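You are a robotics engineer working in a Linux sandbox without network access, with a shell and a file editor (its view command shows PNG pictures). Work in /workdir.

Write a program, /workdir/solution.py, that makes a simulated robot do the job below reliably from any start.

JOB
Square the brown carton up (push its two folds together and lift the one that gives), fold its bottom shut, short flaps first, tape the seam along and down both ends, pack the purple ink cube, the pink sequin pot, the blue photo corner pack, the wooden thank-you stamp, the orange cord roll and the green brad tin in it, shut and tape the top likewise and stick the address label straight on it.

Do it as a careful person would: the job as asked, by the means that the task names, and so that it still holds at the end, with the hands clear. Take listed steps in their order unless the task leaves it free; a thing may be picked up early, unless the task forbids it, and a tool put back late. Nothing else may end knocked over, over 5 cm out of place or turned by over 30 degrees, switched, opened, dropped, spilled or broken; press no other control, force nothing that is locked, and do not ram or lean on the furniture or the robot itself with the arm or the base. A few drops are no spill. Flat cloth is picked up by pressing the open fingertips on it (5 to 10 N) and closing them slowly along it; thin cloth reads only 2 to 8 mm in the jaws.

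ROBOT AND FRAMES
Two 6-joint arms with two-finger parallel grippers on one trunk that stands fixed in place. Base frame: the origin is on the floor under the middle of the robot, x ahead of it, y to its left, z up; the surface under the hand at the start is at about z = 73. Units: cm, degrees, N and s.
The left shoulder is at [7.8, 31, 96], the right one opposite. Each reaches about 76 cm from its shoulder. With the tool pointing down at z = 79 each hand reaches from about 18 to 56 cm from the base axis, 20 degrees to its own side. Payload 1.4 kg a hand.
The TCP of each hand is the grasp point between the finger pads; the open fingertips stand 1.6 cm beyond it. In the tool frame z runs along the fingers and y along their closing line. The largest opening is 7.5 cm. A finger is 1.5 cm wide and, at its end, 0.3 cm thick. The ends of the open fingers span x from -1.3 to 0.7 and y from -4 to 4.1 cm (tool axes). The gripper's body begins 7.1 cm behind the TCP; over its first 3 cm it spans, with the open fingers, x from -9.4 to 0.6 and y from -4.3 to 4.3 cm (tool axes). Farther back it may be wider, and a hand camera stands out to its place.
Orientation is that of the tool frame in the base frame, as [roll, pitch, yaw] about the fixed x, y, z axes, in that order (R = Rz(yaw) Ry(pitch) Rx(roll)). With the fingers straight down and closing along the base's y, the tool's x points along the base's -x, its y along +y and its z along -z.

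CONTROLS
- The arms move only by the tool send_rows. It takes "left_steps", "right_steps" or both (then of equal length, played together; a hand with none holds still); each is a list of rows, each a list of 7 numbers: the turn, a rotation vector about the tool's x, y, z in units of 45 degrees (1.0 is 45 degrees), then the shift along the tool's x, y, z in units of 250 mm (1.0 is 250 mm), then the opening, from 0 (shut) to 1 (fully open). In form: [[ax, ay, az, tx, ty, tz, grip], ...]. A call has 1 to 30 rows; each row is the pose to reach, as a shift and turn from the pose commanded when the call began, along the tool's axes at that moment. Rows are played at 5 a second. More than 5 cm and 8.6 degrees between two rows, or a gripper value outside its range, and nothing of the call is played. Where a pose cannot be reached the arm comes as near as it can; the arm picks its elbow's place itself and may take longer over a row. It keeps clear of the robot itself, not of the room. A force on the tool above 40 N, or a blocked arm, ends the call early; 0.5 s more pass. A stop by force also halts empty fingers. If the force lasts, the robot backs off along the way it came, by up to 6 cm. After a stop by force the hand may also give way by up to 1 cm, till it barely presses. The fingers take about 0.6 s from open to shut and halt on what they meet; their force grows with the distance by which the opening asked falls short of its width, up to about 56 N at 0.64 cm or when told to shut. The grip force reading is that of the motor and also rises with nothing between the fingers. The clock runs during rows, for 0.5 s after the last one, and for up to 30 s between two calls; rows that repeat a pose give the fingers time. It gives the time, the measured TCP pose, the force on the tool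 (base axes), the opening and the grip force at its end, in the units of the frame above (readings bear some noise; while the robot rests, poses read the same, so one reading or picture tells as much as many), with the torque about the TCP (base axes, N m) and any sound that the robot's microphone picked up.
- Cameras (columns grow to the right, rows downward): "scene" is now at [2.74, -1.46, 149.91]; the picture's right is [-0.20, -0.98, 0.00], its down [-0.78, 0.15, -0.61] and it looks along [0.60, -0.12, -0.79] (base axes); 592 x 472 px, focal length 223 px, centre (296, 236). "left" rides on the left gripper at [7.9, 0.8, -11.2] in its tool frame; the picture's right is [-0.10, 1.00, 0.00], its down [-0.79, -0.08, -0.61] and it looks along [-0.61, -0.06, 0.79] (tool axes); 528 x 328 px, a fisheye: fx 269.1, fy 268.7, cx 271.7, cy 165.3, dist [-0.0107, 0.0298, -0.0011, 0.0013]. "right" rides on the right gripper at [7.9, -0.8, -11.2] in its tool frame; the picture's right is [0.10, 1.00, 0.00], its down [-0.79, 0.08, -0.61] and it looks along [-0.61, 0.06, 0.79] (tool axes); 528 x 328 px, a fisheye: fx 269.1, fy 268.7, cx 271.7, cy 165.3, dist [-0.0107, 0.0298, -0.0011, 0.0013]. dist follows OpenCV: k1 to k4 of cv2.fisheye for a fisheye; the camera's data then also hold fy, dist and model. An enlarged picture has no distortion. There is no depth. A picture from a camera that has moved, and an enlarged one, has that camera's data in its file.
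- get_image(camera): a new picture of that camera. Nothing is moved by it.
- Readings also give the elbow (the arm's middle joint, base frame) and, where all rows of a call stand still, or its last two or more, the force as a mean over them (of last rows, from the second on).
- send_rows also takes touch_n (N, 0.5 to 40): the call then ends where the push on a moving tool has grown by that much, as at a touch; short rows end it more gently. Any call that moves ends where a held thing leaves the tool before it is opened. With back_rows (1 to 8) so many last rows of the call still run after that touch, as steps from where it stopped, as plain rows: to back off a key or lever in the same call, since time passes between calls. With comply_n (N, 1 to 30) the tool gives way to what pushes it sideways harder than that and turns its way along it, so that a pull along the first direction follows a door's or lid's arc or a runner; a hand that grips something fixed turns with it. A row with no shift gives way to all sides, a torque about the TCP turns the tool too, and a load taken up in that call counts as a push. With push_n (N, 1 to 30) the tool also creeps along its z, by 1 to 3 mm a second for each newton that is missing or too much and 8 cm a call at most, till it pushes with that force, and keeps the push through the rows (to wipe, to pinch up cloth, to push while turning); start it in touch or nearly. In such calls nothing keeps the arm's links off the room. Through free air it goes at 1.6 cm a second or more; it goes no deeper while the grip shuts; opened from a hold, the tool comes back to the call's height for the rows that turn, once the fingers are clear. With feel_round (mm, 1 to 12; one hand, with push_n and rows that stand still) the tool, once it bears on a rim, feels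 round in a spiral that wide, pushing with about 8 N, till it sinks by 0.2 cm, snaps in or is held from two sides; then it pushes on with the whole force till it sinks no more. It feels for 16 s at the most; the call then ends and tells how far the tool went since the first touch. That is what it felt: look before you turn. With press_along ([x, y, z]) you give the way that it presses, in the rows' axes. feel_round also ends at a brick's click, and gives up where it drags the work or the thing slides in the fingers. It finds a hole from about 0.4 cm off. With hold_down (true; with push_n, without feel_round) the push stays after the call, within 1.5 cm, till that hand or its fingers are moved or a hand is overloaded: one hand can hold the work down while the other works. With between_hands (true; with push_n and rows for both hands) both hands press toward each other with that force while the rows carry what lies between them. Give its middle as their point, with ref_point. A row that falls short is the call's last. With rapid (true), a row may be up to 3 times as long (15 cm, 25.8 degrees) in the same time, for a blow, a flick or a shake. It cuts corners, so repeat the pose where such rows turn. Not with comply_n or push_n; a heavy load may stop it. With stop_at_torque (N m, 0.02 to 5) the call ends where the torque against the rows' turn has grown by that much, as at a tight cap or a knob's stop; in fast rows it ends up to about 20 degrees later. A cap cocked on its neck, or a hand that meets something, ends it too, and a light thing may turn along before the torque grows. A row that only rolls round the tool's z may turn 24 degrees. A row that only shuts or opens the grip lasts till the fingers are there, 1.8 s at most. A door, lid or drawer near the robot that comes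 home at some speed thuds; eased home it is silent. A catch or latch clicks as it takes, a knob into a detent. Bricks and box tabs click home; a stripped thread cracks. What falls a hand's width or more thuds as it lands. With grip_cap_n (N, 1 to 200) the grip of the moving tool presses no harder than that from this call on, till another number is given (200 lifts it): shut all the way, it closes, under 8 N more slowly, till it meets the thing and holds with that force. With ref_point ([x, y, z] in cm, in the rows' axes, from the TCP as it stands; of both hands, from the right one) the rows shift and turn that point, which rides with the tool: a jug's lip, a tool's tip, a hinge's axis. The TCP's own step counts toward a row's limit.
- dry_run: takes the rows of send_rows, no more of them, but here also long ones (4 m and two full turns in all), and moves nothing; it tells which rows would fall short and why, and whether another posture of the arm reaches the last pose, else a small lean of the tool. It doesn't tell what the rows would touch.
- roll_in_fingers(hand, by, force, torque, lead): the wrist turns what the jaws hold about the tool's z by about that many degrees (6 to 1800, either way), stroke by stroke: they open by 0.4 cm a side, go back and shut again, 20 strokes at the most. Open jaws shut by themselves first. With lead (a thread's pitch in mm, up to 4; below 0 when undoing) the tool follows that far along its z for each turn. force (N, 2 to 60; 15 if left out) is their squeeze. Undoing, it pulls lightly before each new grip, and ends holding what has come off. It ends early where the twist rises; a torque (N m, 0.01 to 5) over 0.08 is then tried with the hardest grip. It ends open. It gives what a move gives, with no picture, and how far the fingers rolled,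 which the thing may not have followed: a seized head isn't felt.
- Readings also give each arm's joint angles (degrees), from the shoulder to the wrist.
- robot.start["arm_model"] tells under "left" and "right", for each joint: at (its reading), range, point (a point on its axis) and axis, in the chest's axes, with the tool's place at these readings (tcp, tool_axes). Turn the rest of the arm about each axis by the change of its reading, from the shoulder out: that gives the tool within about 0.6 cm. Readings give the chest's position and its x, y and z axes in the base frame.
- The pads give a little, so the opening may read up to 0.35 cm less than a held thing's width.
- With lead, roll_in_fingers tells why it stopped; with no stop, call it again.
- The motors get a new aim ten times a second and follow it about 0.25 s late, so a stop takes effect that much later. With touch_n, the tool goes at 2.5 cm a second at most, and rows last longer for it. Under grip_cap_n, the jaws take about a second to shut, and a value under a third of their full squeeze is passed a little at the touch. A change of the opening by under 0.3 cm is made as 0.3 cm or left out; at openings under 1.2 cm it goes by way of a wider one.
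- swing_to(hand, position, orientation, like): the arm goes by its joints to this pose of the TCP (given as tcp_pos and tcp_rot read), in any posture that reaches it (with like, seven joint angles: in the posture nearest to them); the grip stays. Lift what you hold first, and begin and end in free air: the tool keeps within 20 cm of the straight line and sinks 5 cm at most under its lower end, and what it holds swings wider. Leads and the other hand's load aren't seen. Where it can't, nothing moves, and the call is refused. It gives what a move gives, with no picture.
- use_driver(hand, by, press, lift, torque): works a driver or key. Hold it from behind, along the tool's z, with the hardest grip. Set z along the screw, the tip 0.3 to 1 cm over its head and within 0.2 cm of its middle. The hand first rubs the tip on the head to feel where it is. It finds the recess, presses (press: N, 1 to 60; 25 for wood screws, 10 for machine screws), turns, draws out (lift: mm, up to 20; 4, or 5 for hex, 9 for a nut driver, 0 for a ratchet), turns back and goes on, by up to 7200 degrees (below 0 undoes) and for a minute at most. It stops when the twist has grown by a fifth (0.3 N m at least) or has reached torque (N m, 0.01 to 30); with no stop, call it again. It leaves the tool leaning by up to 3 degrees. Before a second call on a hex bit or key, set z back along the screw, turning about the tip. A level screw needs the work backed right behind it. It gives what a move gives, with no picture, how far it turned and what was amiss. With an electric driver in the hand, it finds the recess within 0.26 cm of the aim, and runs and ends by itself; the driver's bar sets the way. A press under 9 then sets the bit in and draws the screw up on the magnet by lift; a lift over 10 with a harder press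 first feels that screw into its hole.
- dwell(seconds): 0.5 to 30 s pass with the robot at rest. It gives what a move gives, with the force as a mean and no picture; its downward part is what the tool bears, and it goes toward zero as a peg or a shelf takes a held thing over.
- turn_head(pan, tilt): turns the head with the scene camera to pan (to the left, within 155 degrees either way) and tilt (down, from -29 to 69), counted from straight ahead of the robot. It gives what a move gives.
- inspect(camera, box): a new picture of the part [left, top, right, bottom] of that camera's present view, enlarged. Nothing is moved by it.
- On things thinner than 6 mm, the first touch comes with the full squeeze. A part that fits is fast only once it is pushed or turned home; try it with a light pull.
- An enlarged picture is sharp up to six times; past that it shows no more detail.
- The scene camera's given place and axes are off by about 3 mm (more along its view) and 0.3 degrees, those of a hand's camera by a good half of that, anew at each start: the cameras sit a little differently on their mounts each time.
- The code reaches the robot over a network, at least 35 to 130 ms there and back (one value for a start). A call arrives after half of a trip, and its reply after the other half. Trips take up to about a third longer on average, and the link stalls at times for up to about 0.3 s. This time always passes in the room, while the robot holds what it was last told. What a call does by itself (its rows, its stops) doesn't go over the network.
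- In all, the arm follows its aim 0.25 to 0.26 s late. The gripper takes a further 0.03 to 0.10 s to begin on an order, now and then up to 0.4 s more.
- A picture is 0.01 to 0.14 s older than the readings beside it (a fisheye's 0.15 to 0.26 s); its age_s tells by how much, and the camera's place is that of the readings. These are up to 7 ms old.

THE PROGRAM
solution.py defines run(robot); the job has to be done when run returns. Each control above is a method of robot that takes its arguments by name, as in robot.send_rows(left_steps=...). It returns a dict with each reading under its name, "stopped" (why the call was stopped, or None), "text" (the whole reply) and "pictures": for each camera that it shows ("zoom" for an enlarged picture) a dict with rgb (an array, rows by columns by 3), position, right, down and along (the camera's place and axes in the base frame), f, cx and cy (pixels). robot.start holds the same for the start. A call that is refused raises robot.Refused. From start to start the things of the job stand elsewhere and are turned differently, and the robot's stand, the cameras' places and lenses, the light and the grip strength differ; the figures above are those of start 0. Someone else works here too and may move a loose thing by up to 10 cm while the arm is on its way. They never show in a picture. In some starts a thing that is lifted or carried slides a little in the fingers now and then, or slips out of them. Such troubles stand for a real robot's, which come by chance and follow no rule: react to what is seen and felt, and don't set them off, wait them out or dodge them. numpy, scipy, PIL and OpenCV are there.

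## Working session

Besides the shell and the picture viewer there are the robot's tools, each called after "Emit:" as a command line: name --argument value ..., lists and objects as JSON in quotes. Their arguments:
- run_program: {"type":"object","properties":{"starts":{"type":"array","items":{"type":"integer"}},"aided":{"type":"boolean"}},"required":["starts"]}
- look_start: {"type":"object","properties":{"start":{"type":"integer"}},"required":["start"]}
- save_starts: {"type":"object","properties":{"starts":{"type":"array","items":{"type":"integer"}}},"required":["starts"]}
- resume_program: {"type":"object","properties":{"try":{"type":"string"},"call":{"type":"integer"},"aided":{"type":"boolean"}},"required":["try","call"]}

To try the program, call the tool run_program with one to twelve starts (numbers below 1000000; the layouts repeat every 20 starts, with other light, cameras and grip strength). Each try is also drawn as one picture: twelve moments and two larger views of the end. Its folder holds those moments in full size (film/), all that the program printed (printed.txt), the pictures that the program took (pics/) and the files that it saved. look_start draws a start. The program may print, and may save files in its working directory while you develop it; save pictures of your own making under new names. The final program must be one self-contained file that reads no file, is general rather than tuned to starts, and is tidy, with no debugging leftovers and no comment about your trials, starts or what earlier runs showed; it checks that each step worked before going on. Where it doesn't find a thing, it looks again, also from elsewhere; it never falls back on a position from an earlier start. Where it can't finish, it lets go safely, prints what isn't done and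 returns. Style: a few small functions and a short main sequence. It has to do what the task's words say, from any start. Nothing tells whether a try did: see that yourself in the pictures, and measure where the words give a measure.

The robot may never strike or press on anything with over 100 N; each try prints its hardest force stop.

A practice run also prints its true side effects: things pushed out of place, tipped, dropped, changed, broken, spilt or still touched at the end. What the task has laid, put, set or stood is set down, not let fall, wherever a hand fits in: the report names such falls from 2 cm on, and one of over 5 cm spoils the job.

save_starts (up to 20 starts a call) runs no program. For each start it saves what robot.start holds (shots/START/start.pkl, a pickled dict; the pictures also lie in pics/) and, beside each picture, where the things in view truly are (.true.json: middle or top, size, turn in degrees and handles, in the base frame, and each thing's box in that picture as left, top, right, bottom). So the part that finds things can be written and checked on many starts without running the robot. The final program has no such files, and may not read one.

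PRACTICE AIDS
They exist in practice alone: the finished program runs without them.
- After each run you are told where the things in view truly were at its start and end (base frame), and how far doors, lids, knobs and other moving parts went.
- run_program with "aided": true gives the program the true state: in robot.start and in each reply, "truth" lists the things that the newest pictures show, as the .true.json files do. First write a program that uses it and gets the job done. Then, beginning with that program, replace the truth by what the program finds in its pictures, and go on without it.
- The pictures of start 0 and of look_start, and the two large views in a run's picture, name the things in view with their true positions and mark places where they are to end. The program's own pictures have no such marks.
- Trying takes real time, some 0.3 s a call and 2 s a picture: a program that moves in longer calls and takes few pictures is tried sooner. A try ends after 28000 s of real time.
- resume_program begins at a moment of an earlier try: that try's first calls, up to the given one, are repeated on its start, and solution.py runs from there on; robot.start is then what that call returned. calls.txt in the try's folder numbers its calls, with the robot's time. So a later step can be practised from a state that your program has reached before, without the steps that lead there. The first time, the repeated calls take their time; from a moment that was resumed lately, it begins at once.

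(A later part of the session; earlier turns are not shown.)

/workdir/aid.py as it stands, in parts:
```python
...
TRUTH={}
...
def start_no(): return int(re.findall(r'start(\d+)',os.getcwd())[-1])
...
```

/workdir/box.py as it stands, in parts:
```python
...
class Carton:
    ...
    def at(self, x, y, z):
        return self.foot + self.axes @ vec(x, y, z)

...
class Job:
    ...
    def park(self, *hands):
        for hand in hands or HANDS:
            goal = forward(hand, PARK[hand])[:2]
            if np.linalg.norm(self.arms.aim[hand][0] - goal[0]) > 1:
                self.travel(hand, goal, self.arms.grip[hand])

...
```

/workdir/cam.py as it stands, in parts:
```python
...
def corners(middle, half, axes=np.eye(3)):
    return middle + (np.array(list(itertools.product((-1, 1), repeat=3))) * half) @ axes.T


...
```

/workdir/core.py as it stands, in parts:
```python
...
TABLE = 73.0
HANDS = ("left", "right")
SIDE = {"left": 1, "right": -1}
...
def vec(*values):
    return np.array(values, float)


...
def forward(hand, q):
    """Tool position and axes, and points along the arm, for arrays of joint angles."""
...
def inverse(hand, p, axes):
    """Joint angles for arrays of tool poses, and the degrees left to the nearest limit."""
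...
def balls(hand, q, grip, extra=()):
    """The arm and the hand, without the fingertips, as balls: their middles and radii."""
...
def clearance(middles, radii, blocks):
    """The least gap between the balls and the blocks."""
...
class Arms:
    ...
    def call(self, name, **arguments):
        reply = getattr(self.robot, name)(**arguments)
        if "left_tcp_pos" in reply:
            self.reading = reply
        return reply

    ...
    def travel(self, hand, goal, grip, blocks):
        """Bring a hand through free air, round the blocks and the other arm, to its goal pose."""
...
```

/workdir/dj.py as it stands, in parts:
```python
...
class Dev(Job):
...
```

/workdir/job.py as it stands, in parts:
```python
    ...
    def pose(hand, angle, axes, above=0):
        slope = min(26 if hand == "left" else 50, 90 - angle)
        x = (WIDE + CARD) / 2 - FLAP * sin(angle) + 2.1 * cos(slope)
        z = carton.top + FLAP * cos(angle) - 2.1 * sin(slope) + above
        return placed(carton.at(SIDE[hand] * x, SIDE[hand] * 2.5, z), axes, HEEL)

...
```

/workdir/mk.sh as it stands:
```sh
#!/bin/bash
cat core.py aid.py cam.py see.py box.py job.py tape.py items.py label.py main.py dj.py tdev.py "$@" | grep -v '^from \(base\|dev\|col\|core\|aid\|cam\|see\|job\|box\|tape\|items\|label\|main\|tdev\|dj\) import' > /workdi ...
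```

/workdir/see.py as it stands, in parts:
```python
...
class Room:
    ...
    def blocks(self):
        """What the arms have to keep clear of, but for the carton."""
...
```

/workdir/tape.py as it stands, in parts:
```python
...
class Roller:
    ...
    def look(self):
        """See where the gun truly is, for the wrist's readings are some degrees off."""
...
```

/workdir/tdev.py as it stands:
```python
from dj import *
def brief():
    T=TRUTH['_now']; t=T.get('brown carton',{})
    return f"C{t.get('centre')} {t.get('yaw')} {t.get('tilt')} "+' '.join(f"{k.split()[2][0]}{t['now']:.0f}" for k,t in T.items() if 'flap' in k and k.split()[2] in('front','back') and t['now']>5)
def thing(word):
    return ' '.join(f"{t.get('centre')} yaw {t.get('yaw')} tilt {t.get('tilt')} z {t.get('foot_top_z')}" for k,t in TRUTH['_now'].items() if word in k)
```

View /tmp/m.png

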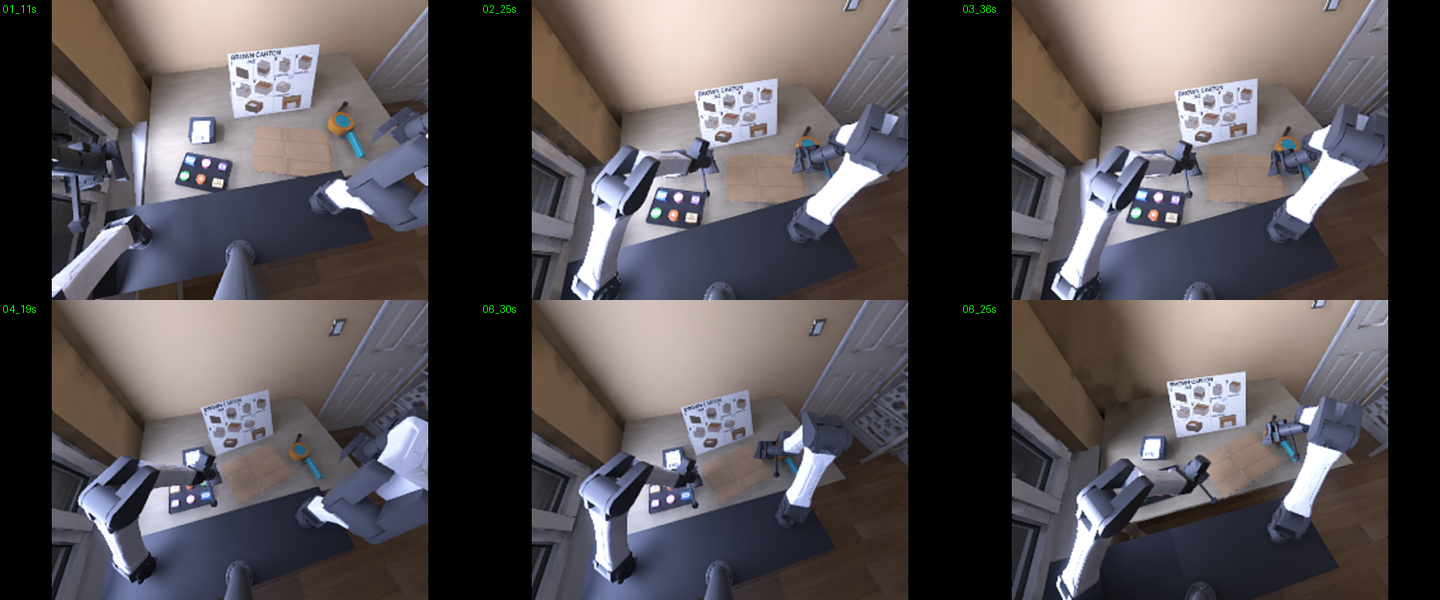

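```bash
cd /workdir; ls shots | tr '\n' ' '; ls shots/1/pics 2>/dev/null; ls start0/pics; python3 - <<'E'
import json,glob
for f in sorted(glob.glob('shots/1/**/*right*.json',recursive=True)):
    print(f); print(open(f).read()[:1500].replace('\n','').replace('  ',''))
E
```

```text
0 1 10 11 12 13 14 15 16 17 18 19 2 3 4 5 6 7 8 9 000_left.json
000_left.png
000_left.true.json
000_right.json
000_right.png
000_right.true.json
000_scene.json
000_scene.png
000_scene.true.json
000_left.json
000_left.png
000_right.json
000_right.png
000_scene.json
000_scene.png
shots/1/pics/000_right.json
{"position": [23.88, -11.16, 105.9], "right": [-0.1015, 0.9948, 0.0092], "down": [0.7854, 0.0744, 0.6144], "along": [0.6106, 0.0695, -0.7889], "f": 269.1, "cx": 271.7, "cy": 165.3, "fy": 268.7, "dist": [-0.0107, 0.0298, -0.0011, 0.0013], "model": "fisheye", "age_s": 0.223}
shots/1/pics/000_right.true.json
{"time_s": 0.0, "things": [{"name": "brown carton", "centre": [41.7, -12.7, 73.2], "size": [22.0, 10.1, 0.4], "yaw": -106.0, "tilt": 0, "foot_top_z": [73.0, 73.3]}, {"name": "purple ink cube", "centre": [35.2, 30.9, 74.6], "size": [3.4, 3.4, 2.4], "yaw": -102.0, "tilt": 0, "foot_top_z": [73.4, 75.8], "box": [494, 115, 523, 145]}, {"name": "brown carton inside", "top": [37.4, -11.5, 80.8], "size": [20.8, 13.8], "yaw": -106.0}, {"name": "pink sequin pot", "centre": [34.1, 23.4, 74.8], "size": [4.0, 4.0, 2.8], "yaw": -97.0, "tilt": 0, "foot_top_z": [73.4, 76.2], "box": [471, 100, 501, 134]}, {"name": "blue photo corner pack", "centre": [33.0, 15.9, 74.7], "size": [4.4, 3.4, 2.6], "yaw": -101.0, "tilt": 0, "foot_top_z": [73.4, 76.0], "box": [434, 78, 477, 121]}, {"name": "wooden thank-you stamp", "centre": [42.7, 29.8, 74.7], "size": [4.6, 3.4, 2.6], "yaw": -96.0, "tilt": 0, "foot_top_z": [73.4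, 76.0], "box": [469, 151, 499, 178]}, {"name": "orange cord roll", "centre": [41.6, 22.3, 74.9], "size": [4.0, 3.9, 3.0], "yaw": -100.0, "tilt": 0, "foot_top_z": [73.4, 76.4], "box": [446, 139, 474, 169]}, {"name": "green brad tin", "centre": [40.5, 14.8, 74.5], "size": [4.2, 4.2, 2.2], "yaw": -95.0, "tilt": 0, "foot_top_z": [73.4, 75.6], "box": [414, 125, 444, 155]}, {"name": "address label", "centre": [55.6, 11.2, 80.5], "size": [7.6, 11.4, 0.0], "yaw": -80.0, "tilt": 0, "foot_top_z": [80.4, 80.6]}, {"name": "brown carton left bottom flap", "centre": [34.5, -7.0, 73.8], "handles": [[31.0
```

```bash
cd /workdir; python3 - <<'E'
import pickle,glob,numpy as np
np.set_printoptions(precision=3,suppress=True,linewidth=160)
for f in sorted(glob.glob('shots/*/start.pkl'))[:20]:
    d=pickle.load(open(f,'rb'))
    print(f,d['chest position'],d['left_tcp_pos'],d['right_tcp_pos'],d['left_joint angles'])
print(d['arm_model']['left'])
print(d.keys())
E
```

```text
shots/0/start.pkl [-0.01, 0.0, 96.03] [27.52, 44.31, 94.49] [36.16, -15.82, 94.69] [-28.7, 5.8, 0.0, 106.4, 67.7, 90.4, -28.4]
shots/1/start.pkl [-0.0, 0.01, 96.01] [32.27, 22.77, 98.63] [31.76, -10.31, 94.71] [13.2, 9.2, 0.0, 93.1, 77.4, 89.9, 13.0]
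shots/10/start.pkl [-0.0, -0.02, 96.02] [36.01, 16.54, 94.67] [25.04, -10.86, 101.61] [21.5, 21.4, 0.0, 86.6, 71.6, 90.2, 21.2]
shots/11/start.pkl [-0.0, -0.01, 96.0] [26.92, 5.3, 95.41] [30.09, -14.51, 98.31] [44.4, 17.8, 0.0, 89.7, 72.1, 90.3, 44.2]
shots/12/start.pkl [0.02, 0.01, 96.0] [36.48, 23.8, 94.69] [32.21, -9.37, 94.71] [10.2, 18.1, 0.0, 91.0, 70.6, 90.2, 9.9]
shots/13/start.pkl [-0.02, 0.0, 95.97] [24.22, 48.28, 98.26] [31.12, -12.12, 96.94] [-38.8, 3.8, 0.0, 100.2, 75.8, 90.4, -38.5]
shots/14/start.pkl [0.01, 0.01, 96.01] [31.96, 9.74, 94.71] [32.57, -22.29, 94.68] [33.7, 20.5, 0.0, 87.8, 71.5, 89.7, 33.3]
shots/15/start.pkl [-0.02, 0.0, 96.0] [35.89, 16.68, 94.67] [35.82, -16.61, 94.7] [21.4, 21.2, 0.0, 86.8, 71.8, 90.2, 21.1]
shots/16/start.pkl [-0.01, 0.01, 96.01] [32.98, 21.92, 94.67] [25.97, -8.44, 99.41] [14.6, 11.6, 0.0, 99.3, 68.8, 90.3, 14.4]
shots/17/start.pkl [0.0, 0.0, 96.0] [27.22, 3.98, 94.67] [32.55, -22.4, 96.9] [45.6, 20.4, 0.0, 88.0, 71.2, 90.2, 45.4]
shots/18/start.pkl [-0.01, 0.0, 96.0] [34.3, 19.96, 94.68] [26.23, -7.43, 100.8] [17.4, 15.4, 0.0, 94.6, 69.7, 90.6, 17.2]
shots/19/start.pkl [-0.0, 0.02, 96.0] [26.21, 46.41, 98.22] [35.22, -17.91, 94.7] [-33.5, 4.8, 0.0, 99.1, 75.8, 90.5, -33.1]
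shots/2/start.pkl [0.01, -0.01, 96.0] [35.43, 17.77, 94.67] [25.19, -10.56, 101.94] [20.0, 19.2, 0.0, 89.6, 70.9, 90.2, 19.8]
shots/3/start.pkl [-0.0, -0.0, 96.01] [27.24, 3.37, 94.66] [28.56, -17.3, 99.57] [46.2, 21.5, 0.0, 86.4, 71.7, 90.2, 46.0]
shots/4/start.pkl [-0.0, -0.0, 96.01] [30.71, 13.44, 96.88] [30.18, -14.32, 97.11] [29.8, 13.5, 0.0, 91.9, 74.2, 90.2, 29.5]
shots/5/start.pkl [0.01, -0.01, 96.0] [20.81, 50.3, 94.54] [29.23, -16.07, 99.02] [-46.5, 2.3, 0.0, 110.2, 67.6, 90.2, -46.3]
shots/6/start.pkl [-0.0, 0.01, 96.01] [30.77, 12.97, 98.39] [36.54, -15.04, 94.72] [30.1, 14.2, 0.0, 87.7, 77.9, 89.6, 29.9]
shots/7/start.pkl [0.01, -0.01, 96.02] [38.44, 17.66, 94.68] [30.0, -14.61, 98.68] [18.7, 26.0, 0.0, 80.0, 73.8, 90.3, 18.4]
shots/8/start.pkl [0.0, -0.01, 95.99] [29.92, 14.85, 100.72] [32.08, -9.77, 94.68] [28.1, 11.0, 0.0, 86.3, 82.6, 89.8, 27.9]
shots/9/start.pkl [-0.01, -0.01, 96.0] [29.7, 15.49, 99.87] [37.33, -18.93, 94.67] [27.5, 9.6, 0.0, 89.9, 80.3, 90.2, 27.2]
{'at': [27.47, 9.6, 0.0, 89.86, 80.34, 90.21, 27.23], 'range': [[-148.0, 173.0], [-88.0, 118.0], [0.0, 0.0], [2.0, 175.0], [-88.0, 88.0], [2.0, 178.0], [-118.0, 118.0]], 'point': [[6.0, 30.0, -4.09], [7.77, 29.08, 0.0], [7.77, 29.08, 0.0], [11.68, 27.04, 26.03], [33.99, 15.44, 27.92], [37.52, 13.61, 20.54], [34.04, 15.44, 16.99]], 'axis': [[0.0, 0.0, -1.0], [0.4613, 0.8872, 0.0], [0.0, 0.0, 0.0], [0.4613, 0.8872, 0.0], [0.4613, 0.8872, 0.0], [0.8872, -0.4613, 0.0035], [-0.0048, -0.0016, 1.0]], 'slides': [False, False, False, False, False, False, False], 'tcp': [29.7, 15.48, 3.87], 'tool_axes': [[-1.0, 0.0043, -0.0048], [0.0043, 1.0, 0.0016], [0.0048, 0.0016, -1.0]]}
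dict_keys(['stopped', 'text', 'time_s', 'left_tcp_pos', 'left_tcp_rot', 'left_contact_force', 'left_torque', 'left_opening', 'left_grip_force', 'left_joint angles', 'left_elbow', 'right_tcp_pos', 'right_tcp_rot', 'right_contact_force', 'right_torque', 'right_opening', 'right_grip_force', 'right_joint angles', 'right_elbow', 'chest position', 'chest axes', 'head pan, tilt', 'pictures', 'arm_model'])
```

```bash
cd /workdir; cat > t5.py <<'E'
from tdev import *
def run(robot):
    job=Dev(robot); arms=job.arms; room=job.room
    data=dict(views=[],room=room.__dict__,heads=[])
    for pts in (corners(vec(48,-15,TABLE),(32,55,0)),corners(*room.card[:3]),corners(room.label[0],(10,10,4)),corners(room.tray[0],(12,14,3)),corners(job.carton.at(0,-7.5,0),(15,21,1))):
        data['heads'].append((job.eye.look(pts),arms.reading.get('truth'),TRUTH['_now']))
    r=arms.call('get_image',camera='scene'); data['whole']=(r['pictures']['scene'],r['truth'])
    rs=np.random.default_rng(start_no())
    for hand in HANDS:
        q=rs.uniform((-30,0,20,-80,25,-110),(70,90,130,80,155,110),(40000,6))
        p,R,_=forward(hand,q)
        cam=p+R@vec(7.9,0,-11.2); ax=R@vec(-.61,0,.79)
        hit=cam+ax*((TABLE-cam[:,2])/np.minimum(ax[:,2],-.01))[:,None]
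        ok=(p[:,2]>82)&(p[:,2]<96)&(p[:,0]>30)&(p[:,0]<room.edge+30)&(p[:,1]*SIDE[hand]>-18)&(p[:,1]*SIDE[hand]<(22 if hand=='left' else 45))&(R[:,2,2]<-.1)
        ok&=(np.abs(hit[:,0]-room.edge-18)<16)&(np.abs(hit[:,1]+(0 if hand=='left' else 15))<22)&(inverse(hand,p,R)[1]>6)
        q=q[ok]; q=q[clearance(*balls(hand,q,1),job.blocks())>4][:22]
        for qq in q:
            try: job.travel(hand,forward(hand,qq)[:2],1)
            except Failed: continue
            arms.call('dwell',seconds=.5)
            r=arms.call('get_image',camera=hand)
            data['views'].append(dict(hand=hand,q=r.get(hand+'_joint angles') or arms.reading[hand+'_joint angles'],pose=arms.pose(hand),aim=arms.aim[hand],pic=r['pictures'][hand],truth=r['truth']))
        job.park(hand)
    pickle.dump(data,open('calib.pkl','wb'))
E
./mk.sh t5.py
```

```text
(no output)
```

Emit:
run_program --starts '[1,3,5,17]' --aided true

```text
start 1: the program ran to its end; ended at 358 s after 161 calls; force stops 0; side effects: none; picture: runs/098_start1/film.png
truly, at the start (base frame, cm): brown carton middle [41.7, -12.7, 73.2], turned -106.0 degrees; purple ink cube middle [35.2, 30.9, 74.6], turned -102.0 degrees; brown carton inside top [37.4, -11.5, 80.8], turned -106.0 degrees; pink sequin pot middle [34.1, 23.4, 74.8], turned -97.0 degrees; blue photo corner pack middle [33.0, 15.9, 74.7], turned -101.0 degrees; wooden thank-you stamp middle [42.7, 29.8, 74.7], turned -96.0 degrees; orange cord roll middle [41.6, 22.3, 74.9], turned -100.0 degrees; green brad tin middle [40.5, 14.8, 74.5], turned -95.0 degrees; address label middle [55.6, 11.2, 80.5], turned -80.0 degrees; brown carton left bottom flap middle [34.5, -7.0, 73.8], turned to 0.0 degrees (shut 90.0, open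 0.0); brown carton front bottom flap middle [33.2, -10.2, 73.2], turned to 0.0 degrees (shut 90.0, open 0.0); brown carton left wall middle [42.7, -9.3, 73.8], turned to 2.0 degrees (shut 90.0, open 0.0); brown carton back bottom flap middle [29.0, -24.6, 74.1], turned to 0.0 degrees (shut 90.0, open 0.0); supplies tray middle [37.9, 22.8, 73.5], turned -98.0 degrees; brown carton back wall middle [37.5, -27.1, 74.1], turned to 178.0 degrees (shut 90.0, open 0.0); brown carton left top flap middle [50.8, -11.7, 73.8], turned to 0.0 degrees (shut 90.0, open 0.0)
truly, at the end (base frame, cm): brown carton middle [41.7, -12.7, 73.2], turned -106.0 degrees; purple ink cube middle [35.2, 30.9, 74.6], turned -102.0 degrees; brown carton inside top [37.4, -11.5, 80.8], turned -106.0 degrees; pink sequin pot middle [34.1, 23.4, 74.8], turned -97.0 degrees; blue photo corner pack middle [33.0, 15.9, 74.7], turned -101.0 degrees; wooden thank-you stamp middle [42.7, 29.8, 74.7], turned -96.0 degrees; orange cord roll middle [41.6, 22.3, 74.9], turned -100.0 degrees; green brad tin middle [40.5, 14.8, 74.5], turned -95.0 degrees; address label middle [55.6, 11.2, 80.5], turned -80.0 degrees; supplies tray middle [37.9, 22.8, 73.5], turned -98.0 degrees; brown carton right bottom flap middle [28.4, -28.1, 73.4], turned to -0.0 degrees (shut 90.0, open 0.0); brown carton back bottom flap middle [29.0, -24.6, 74.1], turned to 0.0 degrees (shut 90.0, open 0.0); brown carton right wall middle [36.6, -30.5, 73.4], turned to 2.0 degrees (shut 90.0, open 0.0); brown carton back wall middle [37.5, -27.1, 74.1], turned to 178.0 degrees (shut 90.0, open 0.0); teal tape gun middle [46.5, -50.6, 75.9], turned 3.0 degrees
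truly, parts that move: brown carton left bottom flap turns from 90 (shut) to 0 (open) degrees: 0 at the start, 0 to 0 on the way, 0 at the end; brown carton front bottom flap turns from 90 (shut) to 0 (open) degrees: 0 at the start, 0 to 0 on the way, 0 at the end; brown carton left wall turns from 90 (shut) to 0 (open) degrees: 2 at the start, 2 to 2 on the way, 2 at the end; brown carton back bottom flap turns from 90 (shut) to 0 (open) degrees: 0 at the start, 0 to 0 on the way, 0 at the end; brown carton back wall turns from 90 (shut) to 0 (open) degrees: 178 at the start, 178 to 178 on the way, 178 at the end; brown carton left top flap turns from 90 (shut) to 0 (open) degrees: 0 at the start, 0 to 0 on the way, 0 at the end; brown carton front top flap turns from 90 (shut) to 0 (open) degrees: 0 at the start, 0 to 0 on the way, 0 at the end; window handle turns from 0 (shut) to 90 (open) degrees: 0 at the start, 0 to 0 on the way, 0 at the end

start 3: the program ran to its end; ended at 374 s after 162 calls; force stops 0; side effects: none; picture: runs/098_start3/film.png
truly, at the start (base frame, cm): brown carton middle [40.4, -26.4, 73.2], turned -75.0 degrees; purple ink cube middle [43.9, 1.3, 74.6], turned 89.0 degrees; brown carton inside top [36.1, -27.6, 80.8], turned -75.0 degrees; pink sequin pot middle [43.5, 8.9, 74.8], turned 94.0 degrees; blue photo corner pack middle [43.0, 16.5, 74.7], turned 90.0 degrees; wooden thank-you stamp middle [36.3, 0.9, 74.7], turned 95.0 degrees; orange cord roll middle [35.9, 8.5, 74.9], turned 91.0 degrees; green brad tin middle [35.4, 16.0, 74.5], turned 96.0 degrees; address label middle [56.6, 9.0, 80.5], turned -103.0 degrees; supplies tray middle [39.7, 8.7, 73.5], turned 93.0 degrees; brown carton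 left bottom flap middle [31.3, -25.2, 73.8], turned to 0.0 degrees (shut 90.0, open 0.0); brown carton left wall middle [39.5, -23.0, 73.8], turned to 2.0 degrees (shut 90.0, open 0.0); brown carton front bottom flap middle [31.8, -28.7, 73.2], turned to 0.0 degrees (shut 90.0, open 0.0); brown carton left top flap middle [47.7, -20.8, 73.8], turned to 0.0 degrees (shut 90.0, open 0.0); brown carton front top flap middle [49.0, -24.1, 73.2], turned to 0.0 degrees (shut 90.0, open 0.0); brown carton back bottom flap middle [35.7, -43.2, 74.1], turned to 0.0 degrees (shut 90.0, open 0.0)
truly, at the end (base frame, cm): brown carton middle [40.4, -26.4, 73.2], turned -75.0 degrees; purple ink cube middle [43.9, 1.3, 74.6], turned 89.0 degrees; brown carton inside top [36.1, -27.6, 80.8], turned -75.0 degrees; pink sequin pot middle [43.5, 8.9, 74.8], turned 94.0 degrees; blue photo corner pack middle [43.0, 16.5, 74.7], turned 90.0 degrees; wooden thank-you stamp middle [36.3, 0.9, 74.7], turned 95.0 degrees; orange cord roll middle [35.9, 8.5, 74.9], turned 91.0 degrees; green brad tin middle [35.4, 16.0, 74.5], turned 96.0 degrees; address label middle [56.6, 9.0, 80.5], turned -103.0 degrees; window handle middle [39.4, 47.9, 110.7], turned to 0.0 degrees (shut 0.0, open 90.0); brown carton back bottom flap middle [35.7, -43.2, 74.1], turned to 0.0 degrees (shut 90.0, open 0.0); brown carton front bottom flap middle [31.8, -28.7, 73.2], turned to 0.0 degrees (shut 90.0, open 0.0); brown carton left bottom flap middle [31.3, -25.2, 73.8], turned to 0.0 degrees (shut 90.0, open 0.0); brown carton back wall middle [44.3, -40.9, 74.1], turned to 178.0 degrees (shut 90.0, open 0.0); supplies tray middle [39.7, 8.7, 73.5], turned 93.0 degrees
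truly, parts that move: brown carton left bottom flap turns from 90 (shut) to 0 (open) degrees: 0 at the start, 0 to 0 on the way, 0 at the end; brown carton left wall turns from 90 (shut) to 0 (open) degrees: 2 at the start, 2 to 2 on the way, 2 at the end; brown carton front bottom flap turns from 90 (shut) to 0 (open) degrees: 0 at the start, 0 to 0 on the way, 0 at the end; brown carton left top flap turns from 90 (shut) to 0 (open) degrees: 0 at the start, 0 to 0 on the way, 0 at the end; brown carton front top flap turns from 90 (shut) to 0 (open) degrees: 0 at the start, 0 to 0 on the way, 0 at the end; brown carton back bottom flap turns from 90 (shut) to 0 (open) degrees: 0 at the start, 0 to 0 on the way, 0 at the end; brown carton back wall turns from 90 (shut) to 0 (open) degrees: 178 at the start, 178 to 178 on the way, 178 at the end; window handle turns from 0 (shut) to 90 (open) degrees: 0 at the start, 0 to 0 on the way, 0 at the end

start 5: the program ran to its end; ended at 367 s after 159 calls; force stops 0; side effects: none; picture: runs/098_start5/film.png
truly, at the start (base frame, cm): brown carton middle [50.6, -16.7, 73.2], turned -88.0 degrees; purple ink cube middle [35.7, 21.6, 74.6], turned -92.0 degrees; brown carton inside top [46.2, -16.8, 80.8], turned -88.0 degrees; pink sequin pot middle [36.0, 14.0, 74.8], turned -87.0 degrees; blue photo corner pack middle [36.3, 6.4, 74.7], turned -91.0 degrees; wooden thank-you stamp middle [43.3, 21.9, 74.7], turned -86.0 degrees; orange cord roll middle [43.6, 14.3, 74.9], turned -90.0 degrees; green brad tin middle [43.9, 6.7, 74.5], turned -85.0 degrees; address label middle [55.5, 11.8, 80.5], turned -79.0 degrees; window handle middle [39.4, 52.9, 110.7], turned to 0.0 degrees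 (shut 0.0, open 90.0); brown carton left bottom flap middle [42.0, -13.5, 73.8], turned to 0.0 degrees (shut 90.0, open 0.0); brown carton front bottom flap middle [41.7, -17.0, 73.2], turned to 0.0 degrees (shut 90.0, open 0.0); brown carton back bottom flap middle [42.2, -32.0, 74.1], turned to 0.0 degrees (shut 90.0, open 0.0); brown carton left wall middle [50.5, -13.2, 73.8], turned to 2.0 degrees (shut 90.0, open 0.0); brown carton back wall middle [51.1, -31.7, 74.1], turned to 178.0 degrees (shut 90.0, open 0.0); brown carton left top flap middle [59.0, -12.9, 73.8], turned to 0.0 degrees (shut 90.0, open 0.0)
truly, at the end (base frame, cm): brown carton middle [50.6, -16.7, 73.2], turned -88.0 degrees; purple ink cube middle [35.7, 21.6, 74.6], turned -92.0 degrees; brown carton inside top [46.2, -16.8, 80.8], turned -88.0 degrees; pink sequin pot middle [36.0, 14.0, 74.8], turned -87.0 degrees; blue photo corner pack middle [36.3, 6.4, 74.7], turned -91.0 degrees; wooden thank-you stamp middle [43.3, 21.9, 74.7], turned -86.0 degrees; orange cord roll middle [43.6, 14.3, 74.9], turned -90.0 degrees; green brad tin middle [43.9, 6.7, 74.5], turned -85.0 degrees; address label middle [55.5, 11.8, 80.5], turned -79.0 degrees; supplies tray middle [39.8, 14.1, 73.5], turned -88.0 degrees; brown carton right bottom flap middle [42.7, -35.5, 73.4], turned to -0.0 degrees (shut 90.0, open 0.0); brown carton back bottom flap middle [42.2, -32.0, 74.1], turned to 0.0 degrees (shut 90.0, open 0.0); teal tape gun middle [47.4, -53.7, 75.9], turned 14.0 degrees
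truly, parts that move: window handle turns from 0 (shut) to 90 (open) degrees: 0 at the start, 0 to 0 on the way, 0 at the end; brown carton left bottom flap turns from 90 (shut) to 0 (open) degrees: 0 at the start, 0 to 0 on the way, 0 at the end; brown carton front bottom flap turns from 90 (shut) to 0 (open) degrees: 0 at the start, 0 to 0 on the way, 0 at the end; brown carton back bottom flap turns from 90 (shut) to 0 (open) degrees: 0 at the start, 0 to 0 on the way, 0 at the end; brown carton left wall turns from 90 (shut) to 0 (open) degrees: 2 at the start, 2 to 2 on the way, 2 at the end; brown carton back wall turns from 90 (shut) to 0 (open) degrees: 178 at the start, 178 to 178 on the way, 178 at the end; brown carton left top flap turns from 90 (shut) to 0 (open) degrees: 0 at the start, 0 to 0 on the way, 0 at the end; brown carton front top flap turns from 90 (shut) to 0 (open) degrees: 0 at the start, 0 to 0 on the way, 0 at the end

start 17: the program ran to its end; ended at 353 s after 157 calls; force stops 0; side effects: none; picture: runs/098_start17/film.png
truly, at the start (base frame, cm): brown carton middle [35.0, -24.9, 73.2], turned -107.0 degrees; purple ink cube middle [29.6, 1.9, 74.6], turned 64.0 degrees; brown carton inside top [30.8, -23.6, 80.8], turned -107.0 degrees; pink sequin pot middle [32.4, 8.9, 74.8], turned 69.0 degrees; blue photo corner pack middle [35.3, 16.0, 74.7], turned 65.0 degrees; wooden thank-you stamp middle [22.5, 4.8, 74.7], turned 70.0 degrees; orange cord roll middle [25.4, 11.8, 74.9], turned 66.0 degrees; green brad tin middle [28.3, 18.9, 74.5], turned 71.0 degrees; address label middle [46.5, 9.2, 80.5], turned -98.0 degrees; supplies tray middle [28.9, 10.4, 73.5], turned 68.0 degrees; brown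 carton left wall middle [36.1, -21.6, 73.8], turned to 2.0 degrees (shut 90.0, open 0.0); brown carton left bottom flap middle [27.9, -19.1, 73.8], turned to 0.0 degrees (shut 90.0, open 0.0); brown carton front bottom flap middle [26.5, -22.3, 73.2], turned to 0.0 degrees (shut 90.0, open 0.0); brown carton left top flap middle [44.2, -24.1, 73.8], turned to 0.0 degrees (shut 90.0, open 0.0); brown carton front top flap middle [43.5, -27.5, 73.2], turned to 0.0 degrees (shut 90.0, open 0.0); label feeder middle [49.1, 8.9, 76.7], turned -98.0 degrees
truly, at the end (base frame, cm): brown carton middle [35.0, -24.9, 73.2], turned -107.0 degrees; purple ink cube middle [29.6, 1.9, 74.6], turned 64.0 degrees; brown carton inside top [30.8, -23.6, 80.8], turned -107.0 degrees; pink sequin pot middle [32.4, 8.9, 74.8], turned 69.0 degrees; blue photo corner pack middle [35.3, 16.0, 74.7], turned 65.0 degrees; wooden thank-you stamp middle [22.5, 4.8, 74.7], turned 70.0 degrees; orange cord roll middle [25.4, 11.8, 74.9], turned 66.0 degrees; green brad tin middle [28.3, 18.9, 74.5], turned 71.0 degrees; address label middle [46.5, 9.2, 80.5], turned -98.0 degrees; brown carton back bottom flap middle [22.2, -36.7, 74.1], turned to 0.0 degrees (shut 90.0, open 0.0); brown carton back wall middle [30.7, -39.3, 74.1], turned to 178.0 degrees (shut 90.0, open 0.0); supplies tray middle [28.9, 10.4, 73.5], turned 68.0 degrees; brown carton back top flap middle [39.2, -41.9, 74.1], turned to 0.0 degrees (shut 90.0, open 0.0); teal tape gun middle [38.3, -60.7, 75.9], turned -2.0 degrees; brown carton front bottom flap middle [26.5, -22.3, 73.2], turned to 0.0 degrees (shut 90.0, open 0.0); brown carton left bottom flap middle [27.9, -19.1, 73.8], turned to 0.0 degrees (shut 90.0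, open 0.0)
truly, parts that move: brown carton left wall turns from 90 (shut) to 0 (open) degrees: 2 at the start, 2 to 2 on the way, 2 at the end; brown carton left bottom flap turns from 90 (shut) to 0 (open) degrees: 0 at the start, 0 to 0 on the way, 0 at the end; brown carton front bottom flap turns from 90 (shut) to 0 (open) degrees: 0 at the start, 0 to 0 on the way, 0 at the end; brown carton left top flap turns from 90 (shut) to 0 (open) degrees: 0 at the start, 0 to 0 on the way, 0 at the end; brown carton front top flap turns from 90 (shut) to 0 (open) degrees: 0 at the start, 0 to 0 on the way, 0 at the end; window handle turns from 0 (shut) to 90 (open) degrees: 0 at the start, 0 to 0 on the way, 0 at the end; brown carton back wall turns from 90 (shut) to 0 (open) degrees: 178 at the start, 178 to 178 on the way, 178 at the end; brown carton back bottom flap turns from 90 (shut) to 0 (open) degrees: 0 at the start, 0 to 0 on the way, 0 at the end
```

```bash
cd /workdir; python3 - <<'E'
import pickle,numpy as np,cv2
from core import *
d=pickle.load(open('runs/098_start17/calib.pkl','rb'))
print(len(d['views']))
for t in d['heads'][0][1]:
    if 'box' in t: print({k:t[k] for k in t if k in('name','centre','size','yaw','tilt','box')})
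ims=[v['pic']['rgb'] for v in d['views'][:8]+d['views'][22:30]]
m=np.vstack([np.hstack(ims[i*4:i*4+4]) for i in range(4)])
cv2.imwrite('/tmp/m.png',cv2.resize(m[...,::-1],None,fx=.7,fy=.7,interpolation=cv2.INTER_AREA))
print([sum('box' in t for t in v['truth']) for v in d['views']])
E
```

```text
44
[0, 0, 0, 0, 0, 0, 0, 0, 0, 0, 0, 0, 0, 0, 0, 0, 0, 0, 0, 0, 0, 0, 0, 0, 0, 0, 0, 0, 0, 0, 0, 0, 0, 0, 0, 0, 0, 0, 0, 0, 0, 0, 0, 0]
```

View /tmp/m.png

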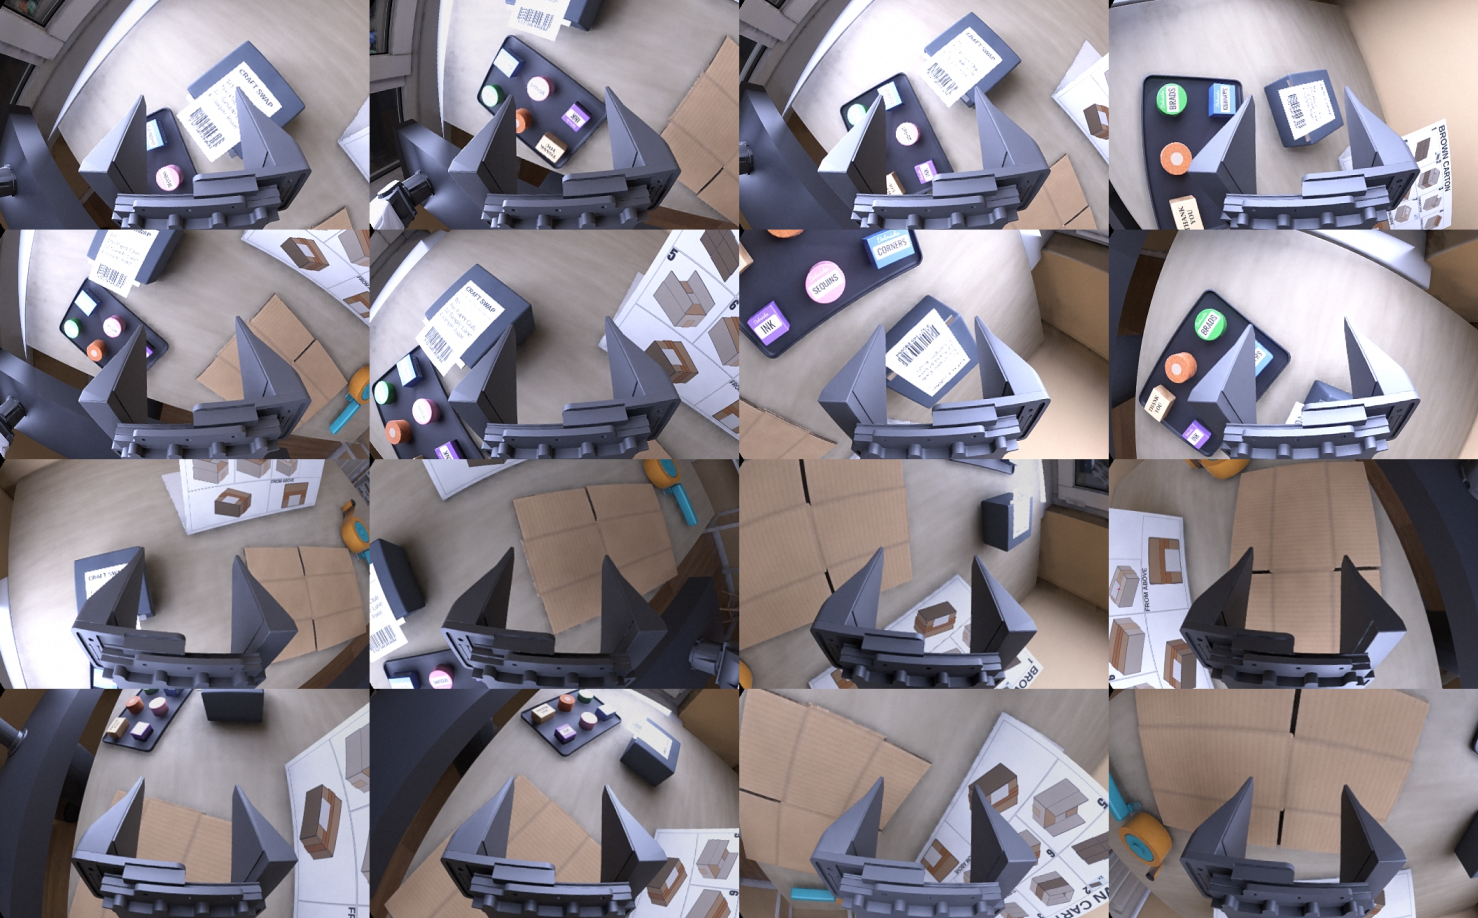

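```bash
cd /workdir; ls runs/098_start17/pics | head -12 | tr '\n' ' '; python3 - <<'E'
import pickle,numpy as np,cv2
from core import *
print(cv2.__version__, hasattr(cv2,'SIFT_create'))
d=pickle.load(open('runs/098_start17/calib.pkl','rb'))
print(d['views'][0]['pic'].keys())
for t in d['heads'][0][2].values(): print(t['name'],t.get('centre'),t.get('size'),t.get('yaw'),t.get('tilt'),t.get('foot_top_z'))
print([h[0]['f'] for h in d['heads']], d['room']['card'])
ims=[h[0]['rgb'] for h in d['heads'][:4]]
m=np.vstack([np.hstack(ims[i*2:i*2+2]) for i in range(2)])
cv2.imwrite('/tmp/m.png',m[...,::-1])
E
```

```text
000_left.json 000_left.png 000_right.json 000_right.png 000_scene.json 000_scene.png 006_scene.json 006_scene.png 007_zoom.json 007_zoom.png 008_zoom.json 008_zoom.png 4.12.0 True
dict_keys(['position', 'right', 'down', 'along', 'f', 'cx', 'cy', 'fy', 'dist', 'model', 'age_s', 'rgb'])
brown carton [35.0, -24.9, 73.2] [22.0, 10.1, 0.4] -107.0 0 [73.0, 73.3]
purple ink cube [29.6, 1.9, 74.6] [3.4, 3.4, 2.4] 64.0 0 [73.4, 75.8]
brown carton inside None [20.8, 13.8] -107.0 None None
pink sequin pot [32.4, 8.9, 74.8] [4.0, 4.0, 2.8] 69.0 0 [73.4, 76.2]
blue photo corner pack [35.3, 16.0, 74.7] [4.4, 3.4, 2.6] 65.0 0 [73.4, 76.0]
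wooden thank-you stamp [22.5, 4.8, 74.7] [4.6, 3.4, 2.6] 70.0 0 [73.4, 76.0]
orange cord roll [25.4, 11.8, 74.9] [4.0, 3.9, 3.0] 66.0 0 [73.4, 76.4]
green brad tin [28.3, 18.9, 74.5] [4.2, 4.2, 2.2] 71.0 0 [73.4, 75.6]
address label [46.5, 9.2, 80.5] [7.6, 11.4, 0.0] -98.0 0 [80.4, 80.6]
brown carton back bottom flap [22.2, -36.7, 74.1] None None None None
brown carton back wall [30.7, -39.3, 74.1] None None None None
supplies tray [28.9, 10.4, 73.5] [23.0, 16.0, 1.0] 68.0 0 [73.0, 74.0]
brown carton back top flap [39.2, -41.9, 74.1] None None None None
teal tape gun [38.3, -60.7, 75.9] [30.7, 12.5, 5.8] -2.0 0 [73.0, 78.8]
brown carton front bottom flap [26.5, -22.3, 73.2] None None None None
brown carton left bottom flap [27.9, -19.1, 73.8] None None None None
[404.4, 983.1, 1484.1, 1083.0, 965.6] (array([ 63.40862148, -28.80259576,  87.        ]), array([ 5., 23., 15.]), array([[ 0.99021241,  0.01060262,  0.13916528],
       [-0.01049944,  0.99994379, -0.0014756 ],
       [-0.1391731 ,  0.        ,  0.99026807]]), 0.0)
```

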